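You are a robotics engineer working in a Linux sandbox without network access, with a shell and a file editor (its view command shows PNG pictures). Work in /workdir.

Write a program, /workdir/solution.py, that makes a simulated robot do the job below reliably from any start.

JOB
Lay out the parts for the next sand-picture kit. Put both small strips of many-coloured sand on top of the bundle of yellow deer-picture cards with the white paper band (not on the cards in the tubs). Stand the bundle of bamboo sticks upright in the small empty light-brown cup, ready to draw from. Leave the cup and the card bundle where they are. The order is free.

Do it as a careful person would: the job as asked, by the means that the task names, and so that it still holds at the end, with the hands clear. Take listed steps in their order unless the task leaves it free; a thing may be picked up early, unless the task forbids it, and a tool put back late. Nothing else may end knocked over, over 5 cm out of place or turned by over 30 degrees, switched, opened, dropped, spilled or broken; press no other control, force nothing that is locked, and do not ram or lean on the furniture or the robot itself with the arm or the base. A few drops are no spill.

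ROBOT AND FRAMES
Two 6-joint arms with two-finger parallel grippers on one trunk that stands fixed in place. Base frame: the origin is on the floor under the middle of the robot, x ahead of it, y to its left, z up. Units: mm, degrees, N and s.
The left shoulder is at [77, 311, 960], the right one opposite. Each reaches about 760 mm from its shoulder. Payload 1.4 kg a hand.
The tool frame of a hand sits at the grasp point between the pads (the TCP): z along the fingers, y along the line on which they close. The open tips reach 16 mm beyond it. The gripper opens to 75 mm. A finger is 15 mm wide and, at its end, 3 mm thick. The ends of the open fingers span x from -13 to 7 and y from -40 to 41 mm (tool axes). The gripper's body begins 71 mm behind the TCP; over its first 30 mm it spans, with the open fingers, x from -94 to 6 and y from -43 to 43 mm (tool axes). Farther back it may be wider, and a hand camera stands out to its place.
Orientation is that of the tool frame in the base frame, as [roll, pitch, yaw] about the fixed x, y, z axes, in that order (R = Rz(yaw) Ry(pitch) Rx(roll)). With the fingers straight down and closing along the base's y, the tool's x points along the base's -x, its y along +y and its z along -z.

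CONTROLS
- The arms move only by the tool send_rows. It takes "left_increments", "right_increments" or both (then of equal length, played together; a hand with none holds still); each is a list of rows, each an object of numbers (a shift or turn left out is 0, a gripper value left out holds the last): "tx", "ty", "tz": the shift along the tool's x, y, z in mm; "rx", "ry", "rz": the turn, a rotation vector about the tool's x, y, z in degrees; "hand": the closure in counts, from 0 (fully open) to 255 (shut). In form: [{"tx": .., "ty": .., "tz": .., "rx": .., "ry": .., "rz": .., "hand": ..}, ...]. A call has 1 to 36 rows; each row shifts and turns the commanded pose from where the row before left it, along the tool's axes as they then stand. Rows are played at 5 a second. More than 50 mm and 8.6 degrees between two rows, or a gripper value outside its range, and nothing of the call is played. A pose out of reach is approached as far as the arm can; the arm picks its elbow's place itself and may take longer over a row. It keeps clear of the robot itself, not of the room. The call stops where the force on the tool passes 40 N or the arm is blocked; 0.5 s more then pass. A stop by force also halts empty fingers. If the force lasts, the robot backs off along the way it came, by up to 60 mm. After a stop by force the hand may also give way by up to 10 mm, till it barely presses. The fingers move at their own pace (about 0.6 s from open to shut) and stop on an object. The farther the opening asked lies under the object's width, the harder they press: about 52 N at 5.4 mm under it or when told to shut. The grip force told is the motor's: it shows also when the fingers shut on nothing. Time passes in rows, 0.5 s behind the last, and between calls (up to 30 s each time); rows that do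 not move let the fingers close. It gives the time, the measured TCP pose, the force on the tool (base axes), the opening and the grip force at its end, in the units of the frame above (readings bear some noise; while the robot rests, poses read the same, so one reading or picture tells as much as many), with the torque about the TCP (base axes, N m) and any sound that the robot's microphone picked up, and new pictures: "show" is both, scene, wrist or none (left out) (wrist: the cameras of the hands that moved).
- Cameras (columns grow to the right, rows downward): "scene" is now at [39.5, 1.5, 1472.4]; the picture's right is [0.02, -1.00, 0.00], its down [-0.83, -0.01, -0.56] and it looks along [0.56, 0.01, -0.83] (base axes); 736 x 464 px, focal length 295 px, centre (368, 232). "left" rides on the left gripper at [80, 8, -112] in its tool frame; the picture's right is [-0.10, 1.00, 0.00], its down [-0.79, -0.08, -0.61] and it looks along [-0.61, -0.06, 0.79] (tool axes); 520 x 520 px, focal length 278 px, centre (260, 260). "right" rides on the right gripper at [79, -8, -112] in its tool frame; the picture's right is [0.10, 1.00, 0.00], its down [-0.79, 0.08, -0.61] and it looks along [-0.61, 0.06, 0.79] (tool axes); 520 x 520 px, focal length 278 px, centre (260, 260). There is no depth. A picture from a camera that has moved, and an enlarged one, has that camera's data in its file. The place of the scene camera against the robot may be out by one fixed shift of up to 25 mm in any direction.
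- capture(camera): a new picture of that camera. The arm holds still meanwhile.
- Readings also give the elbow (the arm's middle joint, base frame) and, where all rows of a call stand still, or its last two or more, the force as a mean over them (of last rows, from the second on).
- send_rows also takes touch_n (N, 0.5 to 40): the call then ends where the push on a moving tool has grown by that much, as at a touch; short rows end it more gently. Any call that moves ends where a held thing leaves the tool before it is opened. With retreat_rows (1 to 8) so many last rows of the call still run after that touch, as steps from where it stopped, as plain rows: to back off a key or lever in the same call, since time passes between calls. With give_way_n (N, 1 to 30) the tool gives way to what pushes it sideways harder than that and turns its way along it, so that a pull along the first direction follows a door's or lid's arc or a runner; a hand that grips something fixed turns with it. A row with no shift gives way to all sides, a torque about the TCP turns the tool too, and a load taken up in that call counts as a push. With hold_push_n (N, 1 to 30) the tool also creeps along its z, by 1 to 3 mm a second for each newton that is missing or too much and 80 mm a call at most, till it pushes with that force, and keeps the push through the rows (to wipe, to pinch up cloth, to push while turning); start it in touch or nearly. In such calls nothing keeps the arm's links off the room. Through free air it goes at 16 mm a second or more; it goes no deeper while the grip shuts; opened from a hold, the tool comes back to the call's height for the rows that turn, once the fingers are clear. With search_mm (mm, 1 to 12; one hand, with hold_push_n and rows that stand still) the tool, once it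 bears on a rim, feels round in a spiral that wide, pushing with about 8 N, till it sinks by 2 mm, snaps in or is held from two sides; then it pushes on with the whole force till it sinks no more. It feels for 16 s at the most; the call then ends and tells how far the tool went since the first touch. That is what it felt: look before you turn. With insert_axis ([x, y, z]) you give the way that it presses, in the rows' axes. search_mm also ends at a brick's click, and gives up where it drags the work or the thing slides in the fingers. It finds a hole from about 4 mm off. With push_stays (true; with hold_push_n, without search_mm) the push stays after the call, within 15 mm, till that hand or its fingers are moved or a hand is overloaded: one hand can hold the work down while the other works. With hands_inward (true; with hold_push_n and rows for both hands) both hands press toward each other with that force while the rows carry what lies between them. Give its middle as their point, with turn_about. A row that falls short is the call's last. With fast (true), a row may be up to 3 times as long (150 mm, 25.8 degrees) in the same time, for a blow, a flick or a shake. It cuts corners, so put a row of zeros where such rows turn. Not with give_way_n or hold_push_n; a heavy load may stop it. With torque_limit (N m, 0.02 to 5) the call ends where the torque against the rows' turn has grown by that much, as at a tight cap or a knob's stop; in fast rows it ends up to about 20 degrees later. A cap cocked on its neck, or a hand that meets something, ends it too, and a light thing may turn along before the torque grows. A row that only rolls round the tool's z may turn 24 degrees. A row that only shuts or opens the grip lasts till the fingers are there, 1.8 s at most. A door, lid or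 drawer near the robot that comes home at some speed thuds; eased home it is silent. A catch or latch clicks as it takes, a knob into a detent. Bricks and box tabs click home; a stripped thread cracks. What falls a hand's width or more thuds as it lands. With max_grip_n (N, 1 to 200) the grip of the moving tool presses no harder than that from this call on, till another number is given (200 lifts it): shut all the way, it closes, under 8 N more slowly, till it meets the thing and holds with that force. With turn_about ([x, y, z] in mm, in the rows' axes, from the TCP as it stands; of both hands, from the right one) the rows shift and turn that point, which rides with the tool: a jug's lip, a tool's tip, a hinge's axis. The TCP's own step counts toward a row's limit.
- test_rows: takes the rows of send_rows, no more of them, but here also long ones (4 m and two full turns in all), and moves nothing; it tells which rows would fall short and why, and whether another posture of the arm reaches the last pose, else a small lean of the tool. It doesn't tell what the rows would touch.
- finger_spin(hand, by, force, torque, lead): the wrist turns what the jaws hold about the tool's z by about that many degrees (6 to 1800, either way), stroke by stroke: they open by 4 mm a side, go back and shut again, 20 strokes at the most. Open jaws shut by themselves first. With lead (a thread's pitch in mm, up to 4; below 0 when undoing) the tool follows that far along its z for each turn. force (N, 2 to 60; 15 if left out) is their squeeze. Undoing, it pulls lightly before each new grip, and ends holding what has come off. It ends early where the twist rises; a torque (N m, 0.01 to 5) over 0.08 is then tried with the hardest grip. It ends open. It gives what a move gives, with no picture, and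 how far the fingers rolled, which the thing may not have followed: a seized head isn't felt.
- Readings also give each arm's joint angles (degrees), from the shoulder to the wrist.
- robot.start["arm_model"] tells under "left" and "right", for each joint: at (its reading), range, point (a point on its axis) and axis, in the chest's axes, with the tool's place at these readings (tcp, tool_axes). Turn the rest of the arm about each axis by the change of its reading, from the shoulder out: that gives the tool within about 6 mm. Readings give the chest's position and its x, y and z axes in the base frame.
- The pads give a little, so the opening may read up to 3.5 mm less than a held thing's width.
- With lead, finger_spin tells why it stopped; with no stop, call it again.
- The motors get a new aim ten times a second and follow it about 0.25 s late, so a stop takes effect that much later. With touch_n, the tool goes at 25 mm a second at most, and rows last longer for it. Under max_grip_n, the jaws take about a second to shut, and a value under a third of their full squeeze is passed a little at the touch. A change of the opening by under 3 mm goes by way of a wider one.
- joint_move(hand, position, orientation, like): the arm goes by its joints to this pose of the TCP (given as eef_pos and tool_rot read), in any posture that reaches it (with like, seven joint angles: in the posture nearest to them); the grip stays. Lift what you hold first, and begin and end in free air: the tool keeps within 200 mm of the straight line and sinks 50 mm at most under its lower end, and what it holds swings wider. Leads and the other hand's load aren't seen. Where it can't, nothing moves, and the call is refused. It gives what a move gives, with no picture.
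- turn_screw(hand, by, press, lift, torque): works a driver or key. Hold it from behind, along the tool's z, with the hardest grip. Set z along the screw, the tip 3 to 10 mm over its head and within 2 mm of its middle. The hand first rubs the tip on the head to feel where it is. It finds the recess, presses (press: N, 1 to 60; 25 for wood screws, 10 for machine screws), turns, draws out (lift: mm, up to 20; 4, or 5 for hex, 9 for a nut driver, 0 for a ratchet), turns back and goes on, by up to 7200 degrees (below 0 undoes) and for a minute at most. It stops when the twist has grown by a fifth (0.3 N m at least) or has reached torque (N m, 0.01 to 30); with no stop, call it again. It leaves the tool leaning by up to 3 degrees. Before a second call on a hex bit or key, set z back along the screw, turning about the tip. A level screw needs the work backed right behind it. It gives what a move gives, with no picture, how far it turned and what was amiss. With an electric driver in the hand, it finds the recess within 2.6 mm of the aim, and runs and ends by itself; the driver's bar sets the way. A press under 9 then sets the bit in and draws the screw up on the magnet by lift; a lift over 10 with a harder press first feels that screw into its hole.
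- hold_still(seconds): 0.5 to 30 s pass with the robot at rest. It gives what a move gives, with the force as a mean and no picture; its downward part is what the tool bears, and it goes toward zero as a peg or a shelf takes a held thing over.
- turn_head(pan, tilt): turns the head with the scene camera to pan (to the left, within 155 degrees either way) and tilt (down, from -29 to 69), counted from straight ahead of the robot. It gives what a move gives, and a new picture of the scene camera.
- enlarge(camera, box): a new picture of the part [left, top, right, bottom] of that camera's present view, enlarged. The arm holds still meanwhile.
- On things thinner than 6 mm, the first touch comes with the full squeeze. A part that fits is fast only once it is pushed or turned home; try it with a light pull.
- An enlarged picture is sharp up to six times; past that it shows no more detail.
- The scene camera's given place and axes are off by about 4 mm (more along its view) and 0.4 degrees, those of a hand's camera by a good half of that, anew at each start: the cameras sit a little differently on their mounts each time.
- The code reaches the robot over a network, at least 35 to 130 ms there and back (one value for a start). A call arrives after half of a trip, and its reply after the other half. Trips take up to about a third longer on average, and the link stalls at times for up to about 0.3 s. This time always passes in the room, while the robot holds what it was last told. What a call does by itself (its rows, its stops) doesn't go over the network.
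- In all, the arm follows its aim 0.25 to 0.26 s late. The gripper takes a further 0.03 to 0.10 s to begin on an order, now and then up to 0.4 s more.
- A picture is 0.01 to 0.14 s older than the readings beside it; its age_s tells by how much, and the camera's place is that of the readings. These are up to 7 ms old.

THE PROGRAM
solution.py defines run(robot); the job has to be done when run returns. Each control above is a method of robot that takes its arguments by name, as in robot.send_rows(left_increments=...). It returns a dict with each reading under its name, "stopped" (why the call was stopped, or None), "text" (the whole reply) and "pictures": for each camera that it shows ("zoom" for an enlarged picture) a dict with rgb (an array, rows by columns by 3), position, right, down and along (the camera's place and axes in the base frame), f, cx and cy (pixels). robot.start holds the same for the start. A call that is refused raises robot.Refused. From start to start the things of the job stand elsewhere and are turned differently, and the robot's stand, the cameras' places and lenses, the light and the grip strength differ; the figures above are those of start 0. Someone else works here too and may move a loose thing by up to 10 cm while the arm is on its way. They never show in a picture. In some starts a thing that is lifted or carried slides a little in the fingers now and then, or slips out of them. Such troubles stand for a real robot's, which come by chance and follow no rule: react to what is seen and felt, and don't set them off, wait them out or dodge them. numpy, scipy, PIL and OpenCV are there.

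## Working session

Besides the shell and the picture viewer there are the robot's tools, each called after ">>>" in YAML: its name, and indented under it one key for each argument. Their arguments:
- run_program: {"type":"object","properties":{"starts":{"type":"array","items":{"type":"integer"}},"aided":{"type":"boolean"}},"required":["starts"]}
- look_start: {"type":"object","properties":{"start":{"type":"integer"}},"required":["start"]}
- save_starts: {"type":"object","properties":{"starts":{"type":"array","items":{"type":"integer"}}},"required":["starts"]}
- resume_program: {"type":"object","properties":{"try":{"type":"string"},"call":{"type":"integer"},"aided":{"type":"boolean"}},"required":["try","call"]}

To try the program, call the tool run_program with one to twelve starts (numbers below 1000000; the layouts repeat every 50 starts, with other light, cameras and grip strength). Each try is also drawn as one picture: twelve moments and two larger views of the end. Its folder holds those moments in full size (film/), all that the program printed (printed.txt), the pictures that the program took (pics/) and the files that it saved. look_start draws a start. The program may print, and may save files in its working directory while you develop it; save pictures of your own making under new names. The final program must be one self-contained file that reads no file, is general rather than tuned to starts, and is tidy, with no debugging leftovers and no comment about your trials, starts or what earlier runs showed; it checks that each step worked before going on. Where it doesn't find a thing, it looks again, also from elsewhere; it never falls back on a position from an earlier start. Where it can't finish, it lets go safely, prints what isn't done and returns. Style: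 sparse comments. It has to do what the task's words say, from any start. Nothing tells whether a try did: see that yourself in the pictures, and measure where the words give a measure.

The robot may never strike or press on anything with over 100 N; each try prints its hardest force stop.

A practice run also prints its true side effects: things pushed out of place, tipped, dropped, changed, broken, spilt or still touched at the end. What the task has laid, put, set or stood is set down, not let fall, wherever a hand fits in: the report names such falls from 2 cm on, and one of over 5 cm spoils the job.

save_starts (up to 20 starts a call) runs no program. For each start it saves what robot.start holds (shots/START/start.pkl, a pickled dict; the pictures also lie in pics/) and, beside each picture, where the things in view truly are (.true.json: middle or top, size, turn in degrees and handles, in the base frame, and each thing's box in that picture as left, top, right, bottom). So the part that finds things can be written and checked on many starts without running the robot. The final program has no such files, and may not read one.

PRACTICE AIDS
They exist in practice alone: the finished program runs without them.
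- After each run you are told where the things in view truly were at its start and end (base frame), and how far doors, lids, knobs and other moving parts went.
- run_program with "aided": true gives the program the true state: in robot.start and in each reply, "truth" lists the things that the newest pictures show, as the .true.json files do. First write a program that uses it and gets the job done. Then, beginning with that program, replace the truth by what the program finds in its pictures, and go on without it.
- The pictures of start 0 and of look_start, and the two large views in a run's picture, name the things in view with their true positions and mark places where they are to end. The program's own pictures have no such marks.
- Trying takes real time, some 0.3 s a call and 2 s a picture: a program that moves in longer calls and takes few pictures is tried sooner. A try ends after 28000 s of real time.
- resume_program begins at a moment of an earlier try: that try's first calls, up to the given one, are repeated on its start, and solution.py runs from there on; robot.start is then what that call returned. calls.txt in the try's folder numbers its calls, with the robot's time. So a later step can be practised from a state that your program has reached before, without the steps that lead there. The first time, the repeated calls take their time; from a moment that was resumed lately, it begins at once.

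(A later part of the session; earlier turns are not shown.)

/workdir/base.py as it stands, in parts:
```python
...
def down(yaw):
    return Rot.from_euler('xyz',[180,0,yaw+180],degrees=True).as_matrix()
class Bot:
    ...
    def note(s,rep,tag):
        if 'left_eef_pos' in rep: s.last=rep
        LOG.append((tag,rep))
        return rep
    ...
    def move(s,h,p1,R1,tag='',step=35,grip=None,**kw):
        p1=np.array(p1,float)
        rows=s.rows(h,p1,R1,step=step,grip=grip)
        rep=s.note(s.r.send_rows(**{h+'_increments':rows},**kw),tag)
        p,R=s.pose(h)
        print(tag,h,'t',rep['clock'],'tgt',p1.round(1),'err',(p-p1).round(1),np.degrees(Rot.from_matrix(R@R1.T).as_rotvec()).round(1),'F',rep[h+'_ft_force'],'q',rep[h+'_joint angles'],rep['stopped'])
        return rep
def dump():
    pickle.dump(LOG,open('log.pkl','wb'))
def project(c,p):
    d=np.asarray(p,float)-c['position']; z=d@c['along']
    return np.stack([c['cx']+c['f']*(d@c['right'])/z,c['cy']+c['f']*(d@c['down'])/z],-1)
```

>>> run_program:
  starts: [0]
  aided: true

```text
start 0: the program crashed; ended at 17 s after 15 calls; force stops 0; side effects: none; picture: runs/004_start0/film.png
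truly, at the start (base frame, mm): sand strip middle [635.0, 292.0, 763.0], turned -120.0 degrees; card bundle middle [438.0, 96.0, 770.0], turned -102.0 degrees; sand strip middle [612.0, 49.0, 763.0], turned -66.0 degrees; stick bundle middle [409.0, -224.0, 792.0], turned 177.0 degrees; stick cup top [535.0, -171.0, 764.0], turned -93.0 degrees; stick cup middle [535.0, -171.0, 784.0], turned -93.0 degrees
truly, at the end (base frame, mm): sand strip middle [635.0, 292.0, 763.0], turned -120.0 degrees; card bundle middle [438.0, 96.0, 770.0], turned -102.0 degrees; sand strip middle [612.0, 49.0, 763.0], turned -66.0 degrees; stick bundle middle [409.0, -224.0, 792.0], turned 177.0 degrees; stick cup top [535.0, -171.0, 764.0], turned -93.0 degrees; stick cup middle [535.0, -171.0, 784.0], turned -93.0 degrees; top stock drawer middle [590.0, -120.0, 614.0], slid to 0.0 (shut 0.0, open 475.0)
truly, parts that move: top stock drawer slides from 0 (shut) to 475 (open) mm: 0 at the start, 0 to 0 on the way, 0 at the end; second stock drawer slides from 0 (shut) to 475 (open) mm: 0 at the start, 0 to 0 on the way, 0 at the end
parkL left t 2.4 tgt [ 150.  520. 1000.] err [-1.9 -1.7 -0.7] [-0.2  0.2 -0.4] F [-0.3, -4.1, -4.0] q [-68.2, 1.9, 0.0, 98.4, 80.0, 90.1, 1.4] None
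parkR right t 4.9 tgt [ 260. -420. 1000.] err [ 0.4  0.8 -1.3] [-0.3 -0.  -0.1] F [-1.6, 2.3, -0.9] q [-31.3, 1.0, 0.0, 99.3, 79.5, 90.3, 3.8] None
parkR right t 6.5 tgt [ 150. -520. 1000.] err [-1.4  1.7  0.6] [0.5 0.5 0.1] F [0.4, 3.0, -0.6] q [-68.0, 2.3, 0.0, 97.7, 80.6, 90.3, 1.9] None
5.80 times; it has an f, cx and cy of its own 5 {'position': array([  39.8,   -0. , 1472.7]), 'right': array([-5.e-04, -1.e+00,  0.e+00]), 'down': array([-8.287e-01,  4.000e-04, -5.597e-01]), 'along': array([ 5.597e-01, -3.000e-04, -8.287e-01]), 'f': 1710.6, 'cx': -125.0, 'cy': 69.6, 'age_s': 0.109} (464, 736, 3)
stick bundle right t 11.2 tgt [ 409. -224.  960.] err [-1.3 -2.4  0.6] [ 0.  -0.5 -0.7] F [-7.9, -2.0, -2.8] q [11.9, 28.3, 0.0, 73.5, 77.7, 90.1, 0.3] None
stick bundle right t 12.0 tgt [ 409. -224.  960.] err [ 0.4  0.5 -0.5] [-0.1 -0.1  0.3] F [-4.9, -1.0, -2.9] q [12.4, 29.4, 0.0, 72.2, 78.4, 90.1, -0.2] None
stick bundle right t 13.1 tgt [ 409. -224.  900.] err [2.4 1.4 5.5] [ 0.1 -0.4  0.2] F [0.3, 0.0, 1.8] q [12.4, 30.4, 0.0, 82.9, 66.4, 90.0, -0.1] None
stick bundle right t 13.9 tgt [ 409. -224.  900.] err [-0.8 -0.3 -0.9] [-0.1  0.3  0.1] F [-0.4, 0.3, 2.1] q [12.3, 30.5, 0.0, 84.3, 65.4, 90.0, -0.1] None
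stick bundle right t 15.0 tgt [ 409. -224.  860.] err [ 0.  -0.7  0.7] [ 0.  -0.2  0.1] F [-3.5, -0.7, 1.5] q [12.2, 32.4, 0.0, 90.3, 57.1, 90.0, -0.2] None
stick bundle right t 15.8 tgt [ 409. -224.  860.] err [ 0.1 -0.5  0.1] [ 0.  -0.2  0.1] F [0.8, 1.2, 1.0] q [12.2, 32.5, 0.0, 90.3, 57.0, 90.0, -0.2] None
stick bundle right t 17.2 tgt [ 409. -224.  960.] err [ -0.8  -1.8 -13.3] [-0.4  1.7 -0.1] F [-6.2, -1.6, -3.6] q [12.1, 30.8, 0.0, 73.3, 77.7, 90.0, -0.2] None
Traceback (most recent call last):
  File "solution.py", line 54, in run
    c=g(name)[0]; yaw=np.degrees(np.arctan2(c[1]+300,c[0]-60))
      ~~~~~~~^^^
IndexError: list index out of range
```

```bash
cd /workdir; ls runs/004_start0/pics | grep png; cat > mm.py <<'E'
import sys,cv2,numpy as np
out,cols,h=sys.argv[1],int(sys.argv[2]),int(sys.argv[3])
ims=[]
for f in sys.argv[4:]:
    im=cv2.imread(f); im=cv2.resize(im,(int(im.shape[1]*h/im.shape[0]),h),interpolation=cv2.INTER_AREA if h<im.shape[0] else cv2.INTER_CUBIC)
    cv2.putText(im,'/'.join(f.split('/')[-3::2])[:-4],(3,14),0,0.45,(0,0,255),1); ims.append(im)
rows=[np.hstack(ims[i:i+cols]) for i in range(0,len(ims),cols)]
W=max(r.shape[1] for r in rows)
cv2.imwrite(out,np.vstack([np.pad(r,((0,0),(0,W-r.shape[1]),(0,0))) for r in rows]))
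E
python3 mm.py v/m.png 2 464 runs/004_start0/pics/*_scene.png runs/004_start0/pics/*zoom*.png;  python3 mm.py v/m2.png 3 520 runs/004_start0/pics/01*_right.png
```

```text
000_left.png
000_right.png
000_scene.png
005_scene.png
006_zoom.png
007_zoom.png
008_zoom.png
009_zoom.png
011_right.png
014_right.png
016_right.png
```

View /workdir/v/m.png

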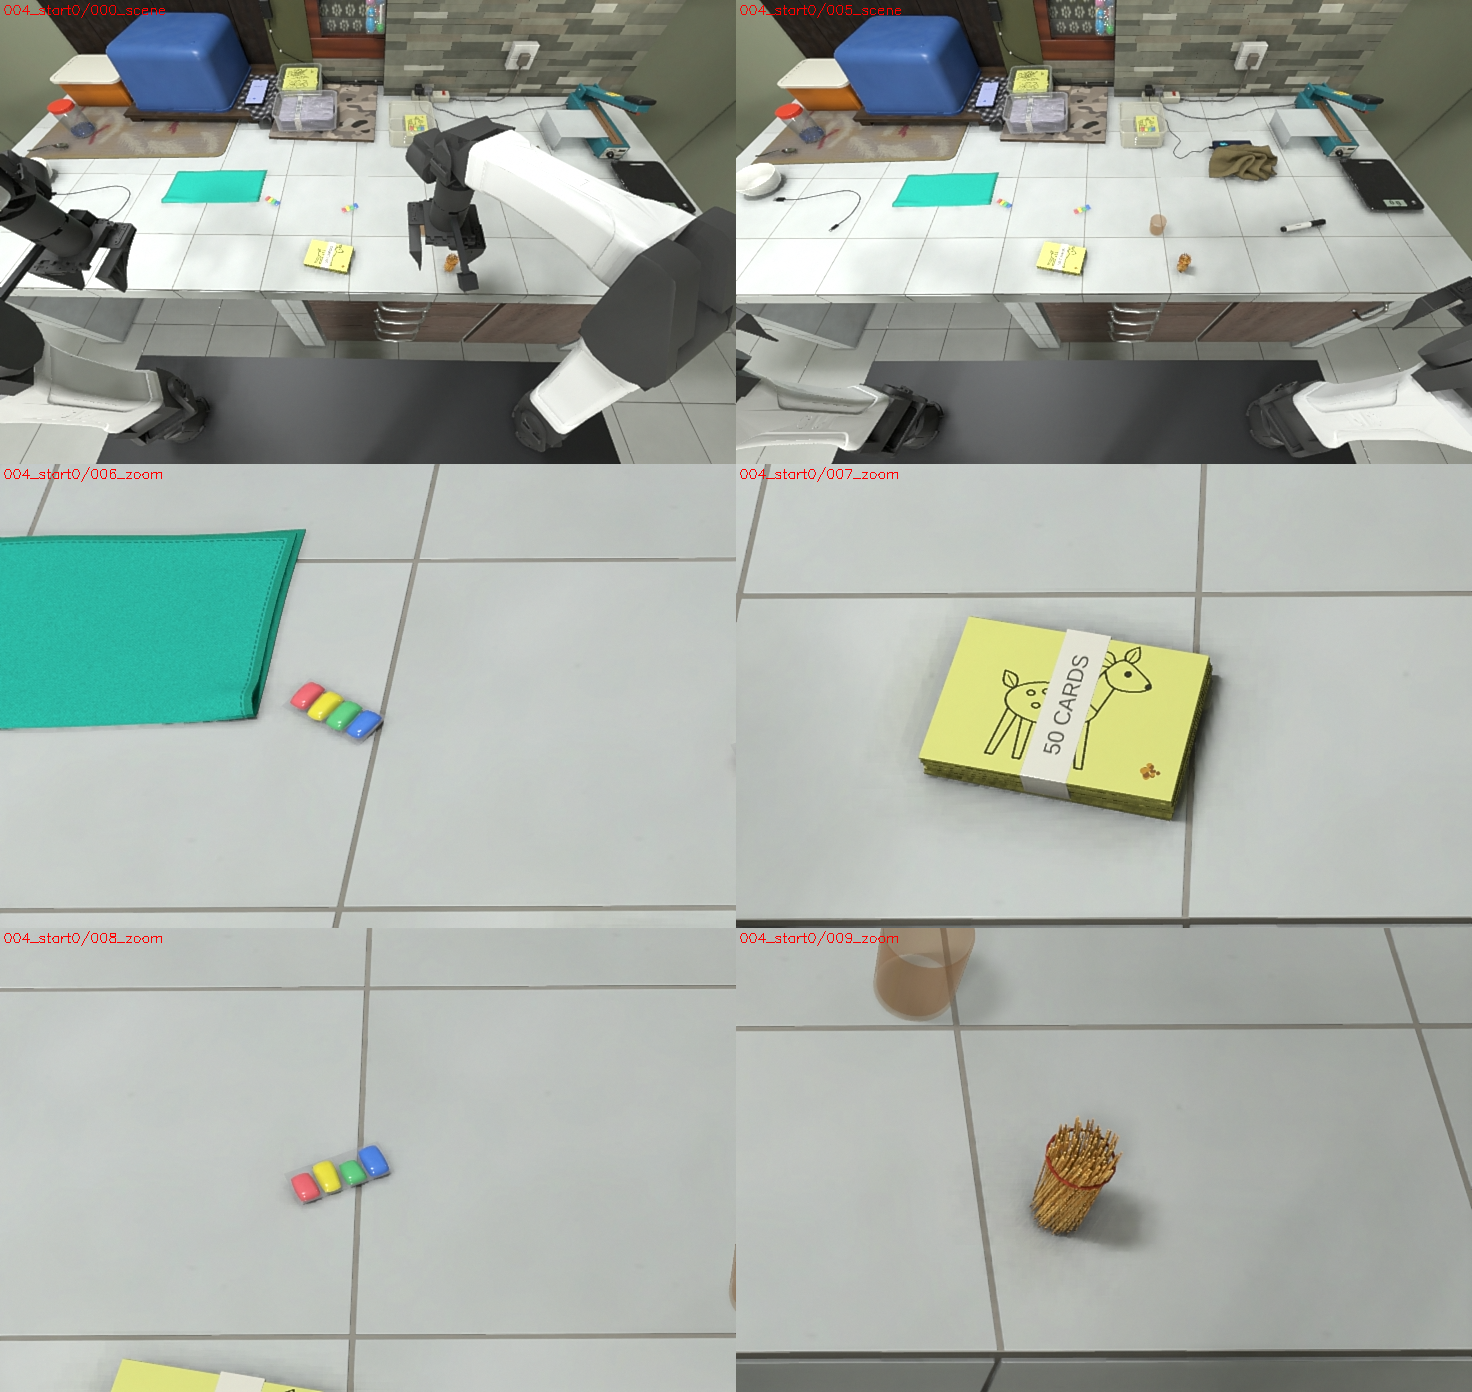

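View /workdir/v/m2.png

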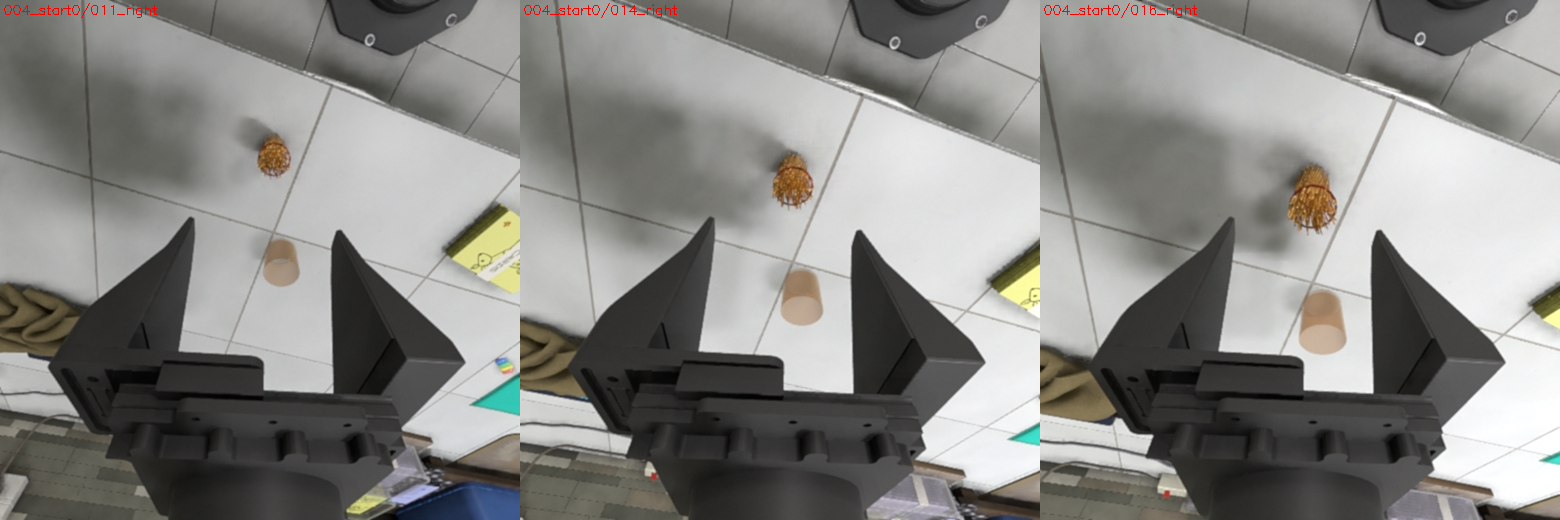

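```bash
cd /workdir; cat > e2.py <<'E'
def run(robot):
    b=Bot(robot)
    b.move('left',[150,520,1000],down(70),'parkL')
    b.move('right',[260,-420,1000],down(-35),'parkR')
    b.move('right',[150,-520,1000],down(-70),'parkR')
    rep=b.note(robot.turn_head(pan=0,tilt=56),'head'); cam=rep['pictures']['scene']
    T=list({(t['name'],tuple(t['centre'])):t for t in rep['truth']+robot.start['truth'] if 'centre' in t}.values())
    for t in T:
        if t['name'] in('sand strip','card bundle','stick bundle','stick cup'):
            cx,cy=project(cam,t['centre'])
            rep=b.note(robot.enlarge(camera='scene',box=[int(cx-60),int(cy-38),int(cx+60),int(cy+38)]),'zoom')
    g=lambda n:[np.array(t['centre']) for t in T if t['name']==n and 'centre' in t]
    for name,zs in (('stick bundle',[960,900,850]),('stick cup',[960,900,835])):
        c=g(name)[0]; yaw=np.degrees(np.arctan2(c[1]+300,c[0]-60))
        for z in zs:
            b.move('right',[c[0],c[1],z],down(yaw),name)
            b.move('right',[c[0],c[1],z],down(yaw),name,show='wrist')
        b.note(robot.enlarge(camera='right',box=[190,130,350,290]),'wz')
        b.move('right',[c[0],c[1],960],down(yaw),name)
    for dy in (-80,-40,40,80):
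        b.move('right',[c[0],c[1],900],down(yaw+dy),name,show='wrist')
    b.move('right',[260,-420,1000],down(-35),'parkR')
    b.move('left',[320,320,1000],down(0),'unparkL')
    for c in g('sand strip')+g('card bundle'):
        yaw=np.degrees(np.arctan2(c[1]-300,c[0]-60))
        for z in [920,860,815]:
            b.move('left',[c[0],c[1],z],down(yaw),'s')
            b.move('left',[c[0],c[1],z],down(yaw),'s',show='wrist')
        b.move('left',[c[0],c[1],920],down(yaw),'s')
    for g in (60,120,180,255):
        rep=b.note(robot.send_rows(left_increments=[{'hand':g}],show='wrist'),'grip'); print(g,rep['left_opening'],rep['left_grip_force'],rep['clock'])
    dump()
E
cat base.py e2.py > solution.py
```

```text
(no output)
```

>>> run_program:
  starts: [0,3]
  aided: true

```text
start 0: the program ran to its end; ended at 59 s after 56 calls; force stops 0; side effects: none; picture: runs/005_start0/film.png
truly, at the start (base frame, mm): sand strip middle [635.0, 292.0, 763.0], turned -120.0 degrees; card bundle middle [438.0, 96.0, 770.0], turned -102.0 degrees; sand strip middle [612.0, 49.0, 763.0], turned -66.0 degrees; stick bundle middle [409.0, -224.0, 792.0], turned 177.0 degrees; stick cup top [535.0, -171.0, 764.0], turned -93.0 degrees; stick cup middle [535.0, -171.0, 784.0], turned -93.0 degrees
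truly, at the end (base frame, mm): sand strip middle [635.0, 292.0, 763.0], turned -120.0 degrees; card bundle middle [438.0, 96.0, 770.0], turned -102.0 degrees; sand strip middle [612.0, 49.0, 763.0], turned -66.0 degrees; stick bundle middle [409.0, -224.0, 792.0], turned 177.0 degrees; stick cup top [535.0, -171.0, 764.0], turned -93.0 degrees; stick cup middle [535.0, -171.0, 784.0], turned -93.0 degrees; top stock drawer middle [590.0, -120.0, 614.0], slid to 0.0 (shut 0.0, open 475.0); marker pen middle [543.0, -600.0, 769.0], turned -78.0 degrees
truly, parts that move: top stock drawer slides from 0 (shut) to 475 (open) mm: 0 at the start, 0 to 0 on the way, 0 at the end; second stock drawer slides from 0 (shut) to 475 (open) mm: 0 at the start, 0 to 0 on the way, 0 at the end
 tgt [635. 292. 815.] err [-135.5   12.6  117.8] [ 0.1 -1.4  0.2] F [-3.5, 0.0, -0.6] q [-0.5, 53.5, 0.0, 37.2, 87.9, 90.1, -1.0] None
s left t 39.9 tgt [635. 292. 815.] err [-127.5   12.7  111.2] [ 0.1 -2.   0.2] F [-12.3, 0.3, -2.2] q [-0.5, 55.5, 0.0, 34.8, 87.7, 90.1, -1.1] None
s left t 40.7 tgt [635. 292. 920.] err [-126.5   12.2    5.8] [ 0.1 -2.   0.2] F [-7.0, -0.6, -2.1] q [-0.4, 56.1, 0.0, 33.8, 88.0, 90.1, -1.1] None
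s left t 41.6 tgt [612.  49. 920.] err [-100.   244.3    3.9] [-0.4 -2.2 22.8] F [-11.7, 0.3, -2.7] q [0.9, 57.5, 0.0, 31.6, 88.7, 90.0, -0.8] None
s left t 42.5 tgt [612.  49. 920.] err [-98.3 234.9   1. ] [-0.6 -2.3 21.8] F [-11.1, 0.5, -2.0] q [2.1, 57.8, 0.0, 31.6, 88.1, 90.0, -0.5] None
s left t 43.4 tgt [612.  49. 860.] err [-94.5 225.9  55.2] [-0.7 -2.6 21. ] F [4.9, 1.2, 0.9] q [3.2, 59.1, 0.0, 30.5, 87.7, 90.0, -0.2] None
s left t 44.4 tgt [612.  49. 860.] err [-91.9 216.   52. ] [-0.8 -2.8 20.2] F [-9.0, 0.4, -2.0] q [4.3, 60.2, 0.0, 29.0, 87.8, 89.9, 0.1] None
s left t 45.3 tgt [612.  49. 815.] err [-90.1 206.5  96. ] [-0.7 -3.3 19.2] F [-0.6, 0.8, 0.0] q [5.6, 60.8, 0.0, 28.0, 87.8, 90.2, 0.2] None
s left t 46.1 tgt [612.  49. 815.] err [-87.7 197.2  90.9] [-0.8 -3.4 18.4] F [-12.6, 2.3, -2.2] q [6.6, 61.8, 0.0, 27.4, 87.3, 90.2, 0.6] None
s left t 47.1 tgt [612.  49. 920.] err [-87.  194.5 -17.5] [-0.8 -3.2 18.1] F [-10.4, 1.7, -2.4] q [6.9, 62.8, 0.0, 26.2, 87.8, 90.1, 0.6] None
s left t 48.7 tgt [438.  96. 920.] err [-0.1 -2.3 -4.2] [ 0.   0.2 -0. ] F [-9.6, 4.8, -3.8] q [28.6, 50.9, 0.0, 46.2, 83.1, 89.9, 0.2] None
s left t 49.5 tgt [438.  96. 920.] err [-2.7 -0.6 -4.8] [ 0.5  1.  -0.1] F [-7.7, 3.3, -3.5] q [28.6, 51.0, 0.0, 46.3, 83.8, 90.0, 0.1] None
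s left t 50.6 tgt [438.  96. 860.] err [ 6.8 -4.7 13.3] [-0.9 -1.6  0.1] F [3.4, -2.2, 2.1] q [28.5, 50.0, 0.0, 57.1, 71.1, 90.0, 0.1] None
s left t 51.4 tgt [438.  96. 860.] err [-0.6  1.  -1.1] [-0.  -0.1  0.2] F [-2.7, 2.4, 0.6] q [28.3, 49.8, 0.0, 60.9, 69.1, 90.0, 0.1] None
s left t 52.5 tgt [438.  96. 815.] err [-0.4  1.   1.3] [-0.1 -0.2  0.3] F [-2.9, 1.9, 1.6] q [28.2, 52.1, 0.0, 66.7, 61.0, 90.0, 0.1] None
s left t 53.3 tgt [438.  96. 815.] err [-1.6  2.  -2.4] [ 0.3  0.5 -0.1] F [-4.7, 2.7, 0.5] q [28.2, 52.8, 0.0, 66.4, 61.4, 90.0, -0.2] None
s left t 54.7 tgt [438.  96. 920.] err [ -2.2   1.3 -13.3] [ 1.   1.9 -0.2] F [-2.2, 2.5, -2.6] q [28.4, 52.3, 0.0, 46.0, 83.9, 90.0, -0.2] None
60 56.9 0.1 55.8
120 40.3 0.0 56.8
180 21.8 0.0 57.8
255 0.2 40.3 58.9

start 3: the program ran to its end; ended at 65 s after 56 calls; force stops 0; side effects: none; picture: runs/005_start3/film.png
truly, at the start (base frame, mm): sand strip middle [489.0, 190.0, 763.0], turned -90.0 degrees; card bundle middle [419.0, 42.0, 770.0], turned 78.0 degrees; sand strip middle [598.0, 109.0, 763.0], turned 13.0 degrees; stick bundle middle [445.0, -250.0, 792.0], turned 174.0 degrees; stick cup top [485.0, -140.0, 764.0], turned -175.0 degrees; stick cup middle [485.0, -140.0, 784.0], turned -175.0 degrees; small usb plug middle [496.0, 727.0, 763.0], turned -30.0 degrees; top stock drawer middle [540.0, -170.0, 614.0], slid to 0.0 (shut 0.0, open 475.0); green mat middle [648.0, 436.0, 761.0]
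truly, at the end (base frame, mm): sand strip middle [489.0, 190.0, 763.0], turned -90.0 degrees; card bundle middle [419.0, 42.0, 770.0], turned 78.0 degrees; sand strip middle [598.0, 109.0, 763.0], turned 13.0 degrees; stick bundle middle [445.0, -250.0, 792.0], turned 174.0 degrees; stick cup top [485.0, -140.0, 764.0], turned -175.0 degrees; stick cup middle [485.0, -140.0, 784.0], turned -175.0 degrees; top stock drawer middle [540.0, -170.0, 614.0], slid to 0.0 (shut 0.0, open 475.0); marker pen middle [484.0, -650.0, 769.0], turned -78.0 degrees
truly, parts that move: top stock drawer slides from 0 (shut) to 475 (open) mm: 0 at the start, 0 to 0 on the way, 0 at the end; second stock drawer slides from 0 (shut) to 475 (open) mm: 0 at the start, 0 to 0 on the way, 0 at the end
 -0.1] None
s left t 45.5 tgt [489. 190. 815.] err [ 1.1 -0.2  0.7] [ 0.   0.1 -0. ] F [-3.7, 1.1, 1.6] q [14.4, 56.7, 0.0, 58.2, 65.1, 90.0, -0.1] None
s left t 46.3 tgt [489. 190. 815.] err [-1.4  0.1 -3.8] [ 0.1  0.3 -0.1] F [1.6, 0.3, 1.0] q [14.4, 56.6, 0.0, 59.6, 64.1, 90.0, 0.0] None
s left t 47.7 tgt [489. 190. 920.] err [ -5.3   1.1 -18. ] [ 0.8  3.1 -0. ] F [6.1, -1.7, -0.6] q [14.4, 59.2, 0.0, 34.5, 89.6, 90.0, 0.0] None
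s left t 48.5 tgt [598. 109. 920.] err [-110.8   80.8   -9.3] [0.3 1.  5. ] F [-3.9, 1.6, -1.0] q [14.5, 57.1, 0.0, 36.1, 87.8, 90.0, 0.0] None
s left t 49.3 tgt [598. 109. 920.] err [-109.3   80.    -8.4] [0.2 0.8 5. ] F [-8.9, 3.4, -2.7] q [14.5, 57.5, 0.0, 34.9, 88.4, 90.0, 0.0] None
s left t 50.1 tgt [598. 109. 860.] err [-106.2   77.8   52.7] [-0.2 -0.2  4.9] F [-0.3, 0.2, 0.1] q [14.7, 57.6, 0.0, 34.3, 87.9, 89.9, 0.1] None
s left t 51.0 tgt [598. 109. 860.] err [-104.2   74.9   53. ] [-0.3 -0.5  4.7] F [-12.6, 4.8, -3.4] q [15.0, 58.2, 0.0, 33.0, 88.2, 89.9, 0.2] None
s left t 51.8 tgt [598. 109. 815.] err [-98.5  69.4  93.7] [-0.5 -1.5  4.3] F [-1.4, 0.2, 0.5] q [15.4, 59.6, 0.0, 31.3, 87.6, 90.0, 0.2] None
s left t 52.5 tgt [598. 109. 815.] err [-94.   65.1  81.8] [-0.3 -1.   4.1] F [7.8, -0.9, 1.6] q [15.8, 63.6, 0.0, 26.3, 89.1, 90.0, 0.3] None
s left t 53.5 tgt [598. 109. 920.] err [-92.9  64.1 -27.4] [-0.3 -1.   3.9] F [11.6, -2.3, 0.4] q [15.9, 63.8, 0.0, 26.9, 88.3, 90.0, 0.3] None
s left t 55.2 tgt [419.  42. 920.] err [-1.9  1.1  1.8] [-0.1  0.1 -0.2] F [-3.3, 2.5, -2.4] q [35.7, 55.2, 0.0, 36.7, 88.0, 89.9, -0.2] None
s left t 56.0 tgt [419.  42. 920.] err [-0.1  0.1  0.9] [-0.3 -0.3  0. ] F [-5.8, 4.3, -2.9] q [35.7, 55.5, 0.0, 36.4, 87.8, 89.9, 0.0] None
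s left t 57.0 tgt [419.  42. 860.] err [ 0.4 -1.2  1.6] [-0.2 -0.1  0. ] F [1.9, -0.9, 0.2] q [35.7, 54.3, 0.0, 52.2, 73.3, 89.9, 0.0] None
s left t 57.8 tgt [419.  42. 860.] err [ 1.6 -0.4  0.3] [ 0.3 -0.3  0. ] F [-2.5, 1.8, -0.1] q [35.8, 54.7, 0.0, 51.8, 73.4, 90.4, 0.1] None
s left t 58.8 tgt [419.  42. 815.] err [ 3.7 -1.3  4.7] [-0.3 -0.6  0.1] F [4.3, -3.1, 1.3] q [35.6, 56.1, 0.0, 58.4, 64.9, 90.1, 0.0] None
s left t 59.6 tgt [419.  42. 815.] err [-0.4 -0.1 -0.3] [0.1 0.1 0.1] F [1.0, 0.2, 2.5] q [35.7, 56.2, 0.0, 59.4, 64.5, 90.0, 0.1] None
s left t 61.0 tgt [419.  42. 920.] err [ -1.2   2.1 -18.3] [1.4 2.1 0.1] F [1.8, -2.0, -2.1] q [35.6, 58.7, 0.0, 35.3, 88.5, 89.9, 0.0] None
60 56.9 0.0 62.0
120 40.2 0.1 63.0
180 22.1 0.1 64.0
255 0.0 40.6 65.0
```

```bash
cd /workdir; ls runs/005_start3 runs/005_start3/pics | grep -v json | tr '\n' ' '; R=runs/005_start3/pics; python3 mm.py v/m.png 4 390 $(ls $R/*_zoom.png | tail -2) $(ls $R/*_right.png | sed -n '4p;7p;8p;11p') $(ls $R/*_left.png | sed -n '2p;4p;8p;10p;12p;14p')
```

```text
runs/005_start3: calls.txt film film.png log.pkl pics printed.txt solution.py  runs/005_start3/pics: 000_left.png 000_right.png 000_scene.png 005_scene.png 006_zoom.png 007_zoom.png 008_zoom.png 009_zoom.png 010_zoom.png 012_right.png 015_right.png 017_right.png 018_zoom.png 022_right.png 024_right.png 026_right.png 027_zoom.png 030_right.png 031_right.png 032_right.png 034_right.png 039_left.png 042_left.png 044_left.png 048_left.png 050_left.png 052_left.png 056_left.png 058_left.png 061_left.png 063_left.png 064_left.png 065_left.png 067_left.png 
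```

View /workdir/v/m.png

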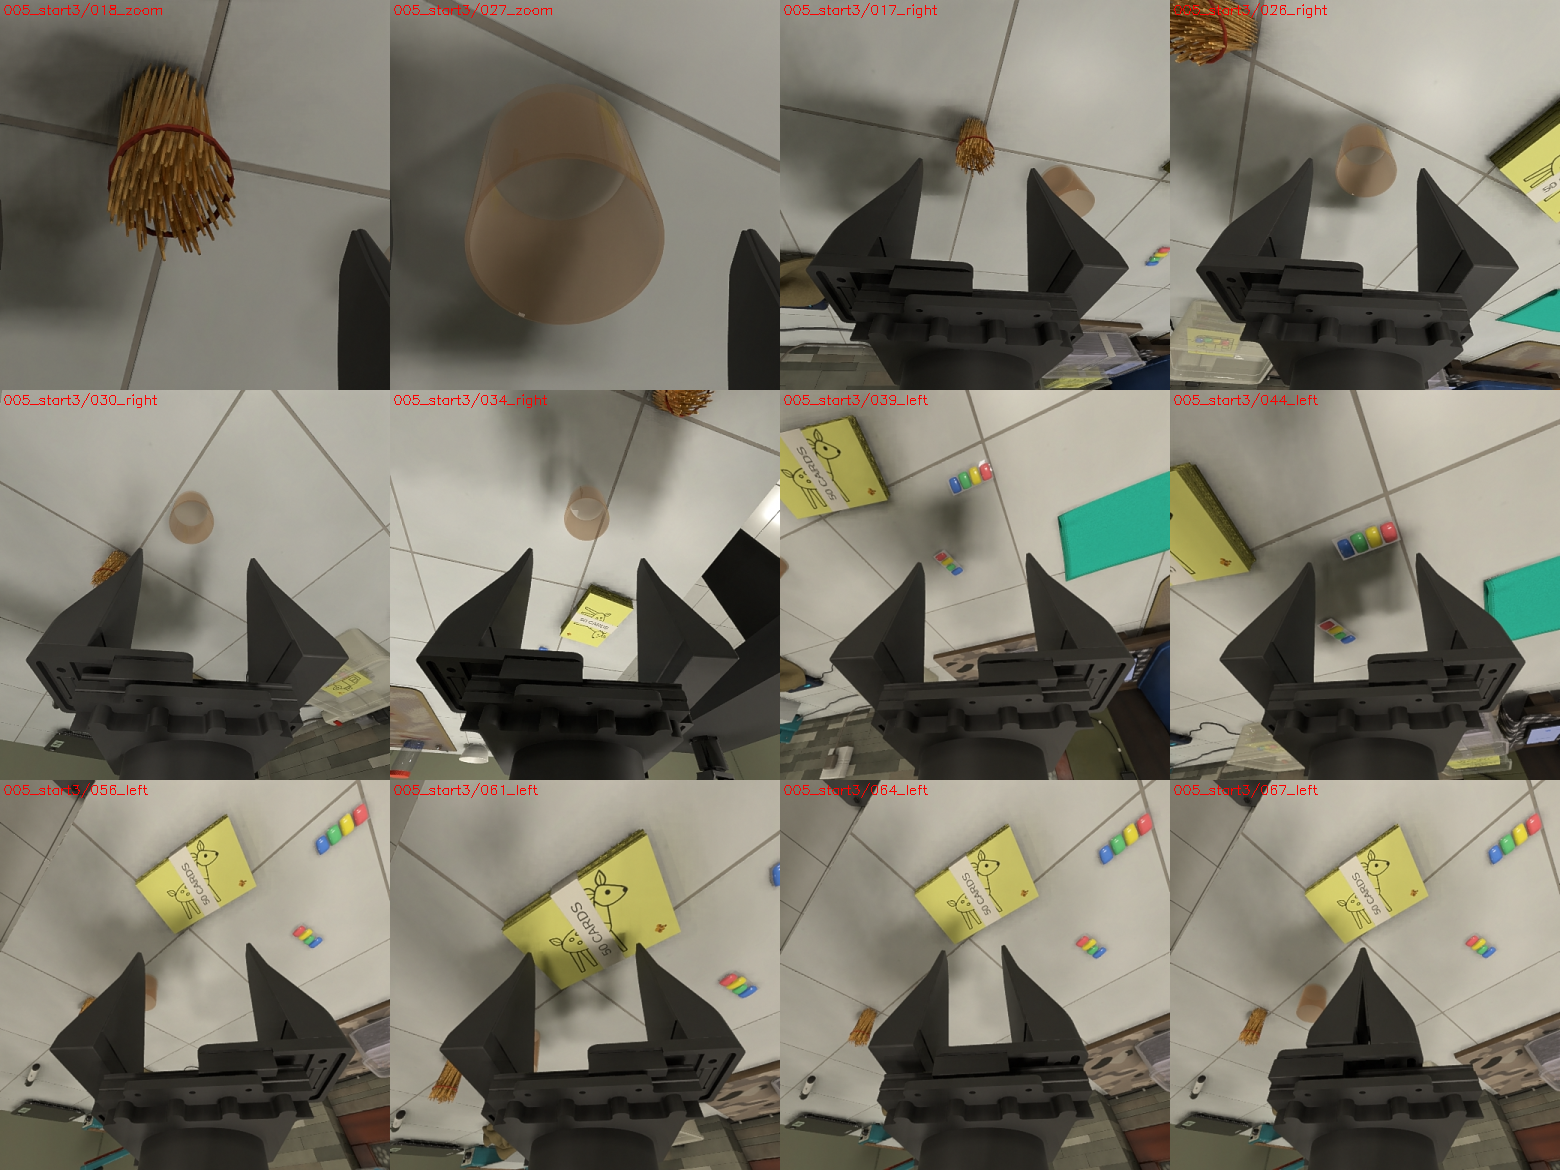

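```bash
cd /workdir; cat > vis0.py <<'E'
import numpy as np, cv2, pickle
from scipy.spatial.transform import Rotation as Rot
from scipy.optimize import least_squares
def camR(c): return np.stack([c['right'],c['down'],c['along']],1)
def rays(c,uv):
    uv=np.asarray(uv,float)
    return np.stack([(uv[...,0]-c['cx'])/c['f'],(uv[...,1]-c['cy'])/c['f'],np.ones(uv.shape[:-1])],-1)@camR(c).T
def onplane(c,uv,z):
    d=rays(c,uv); return c['position']+d*((z-c['position'][2])/d[...,2])[...,None]
def project(c,p):
    d=(np.asarray(p,float)-c['position'])@camR(c)
    return np.stack([c['cx']+c['f']*d[...,0]/d[...,2],c['cy']+c['f']*d[...,1]/d[...,2]],-1)
def ridges(rgb,sig=1.3,thr=0.012):
    g=np.log(rgb.astype(np.float32).mean(2)+8)
    g=cv2.GaussianBlur(g,(0,0),sig)
    gx=cv2.Sobel(g,-1,1,0,scale=1/8); gy=cv2.Sobel(g,-1,0,1,scale=1/8)
    gxx=cv2.Sobel(g,-1,2,0,scale=1/4); gyy=cv2.Sobel(g,-1,0,2,scale=1/4); gxy=cv2.Sobel(g,-1,1,1,scale=1/4)
    th=0.5*np.arctan2(2*gxy,gxx-gyy); lam=(gxx+gyy)/2+np.hypot((gxx-gyy)/2,gxy)
    nx,ny=np.cos(th),np.sin(th)
    t=-(gx*nx+gy*ny)/np.maximum(lam,1e-6)
    ok=(lam*sig**2>thr)&(np.abs(t*nx)<=0.55)&(np.abs(t*ny)<=0.55)
    ok[:4]=ok[-4:]=False; ok[:,:4]=ok[:,-4:]=False
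    v,u=np.nonzero(ok)
    n=np.stack([nx[v,u],ny[v,u]],1); p=np.stack([u,v],1)+n*t[v,u,None]
    sm=cv2.GaussianBlur(rgb,(0,0),1.0).astype(np.float32)
    def at(q):
        q=np.rint(q).astype(int); return sm[q[:,1].clip(0,rgb.shape[0]-1),q[:,0].clip(0,rgb.shape[1]-1)]
    a,b=at(p+n*(3*sig+1)),at(p-n*(3*sig+1))
    sat=lambda x:(x.max(1)-x.min(1))/(x.max(1)+1)
    k=(sat(a)<0.2)&(sat(b)<0.2)&(np.minimum(a.mean(1),b.mean(1))>70)&(np.abs(a.mean(1)-b.mean(1))<0.12*a.mean(1))
    return p[k]+0.5,n[k]
E
cat > t1.py <<'E'
from vis0 import *
L=pickle.load(open('runs/005_start3/log.pkl','rb'))
c=[r for t,r in L if t=='head'][0]['pictures']['scene']
p,n=ridges(c['rgb'],1.0,0.008)
P=onplane(c,p,760)
im=np.full((900,1500,3),255,np.uint8)
for x,y,_ in P:
    if 100<x<1000 and abs(y)<750: im[int(1000-x)%900,int(750-y)]=0
cv2.imwrite('v/m.png',cv2.erode(im,np.ones((2,2)))) 
k=(P[:,0]>300)&(P[:,0]<800)&(abs(P[:,1])<700)
for ax in (0,1):
    h,e=np.histogram(P[k,ax],np.arange(-800,900,4))
    for i in np.nonzero((h>25)&(h>=np.roll(h,1))&(h>np.roll(h,-1)))[0]:
        m=k&(abs(P[:,ax]-e[i]-2)<5); print(ax,np.median(P[m,ax]).round(1),m.sum())
E
python3 t1.py
```

```text
0 457.0 500
0 477.5 66
0 696.3 352
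1 -478.8 166
1 -250.9 190
1 -22.6 159
1 206.1 228
1 434.8 181
1 664.7 228
```

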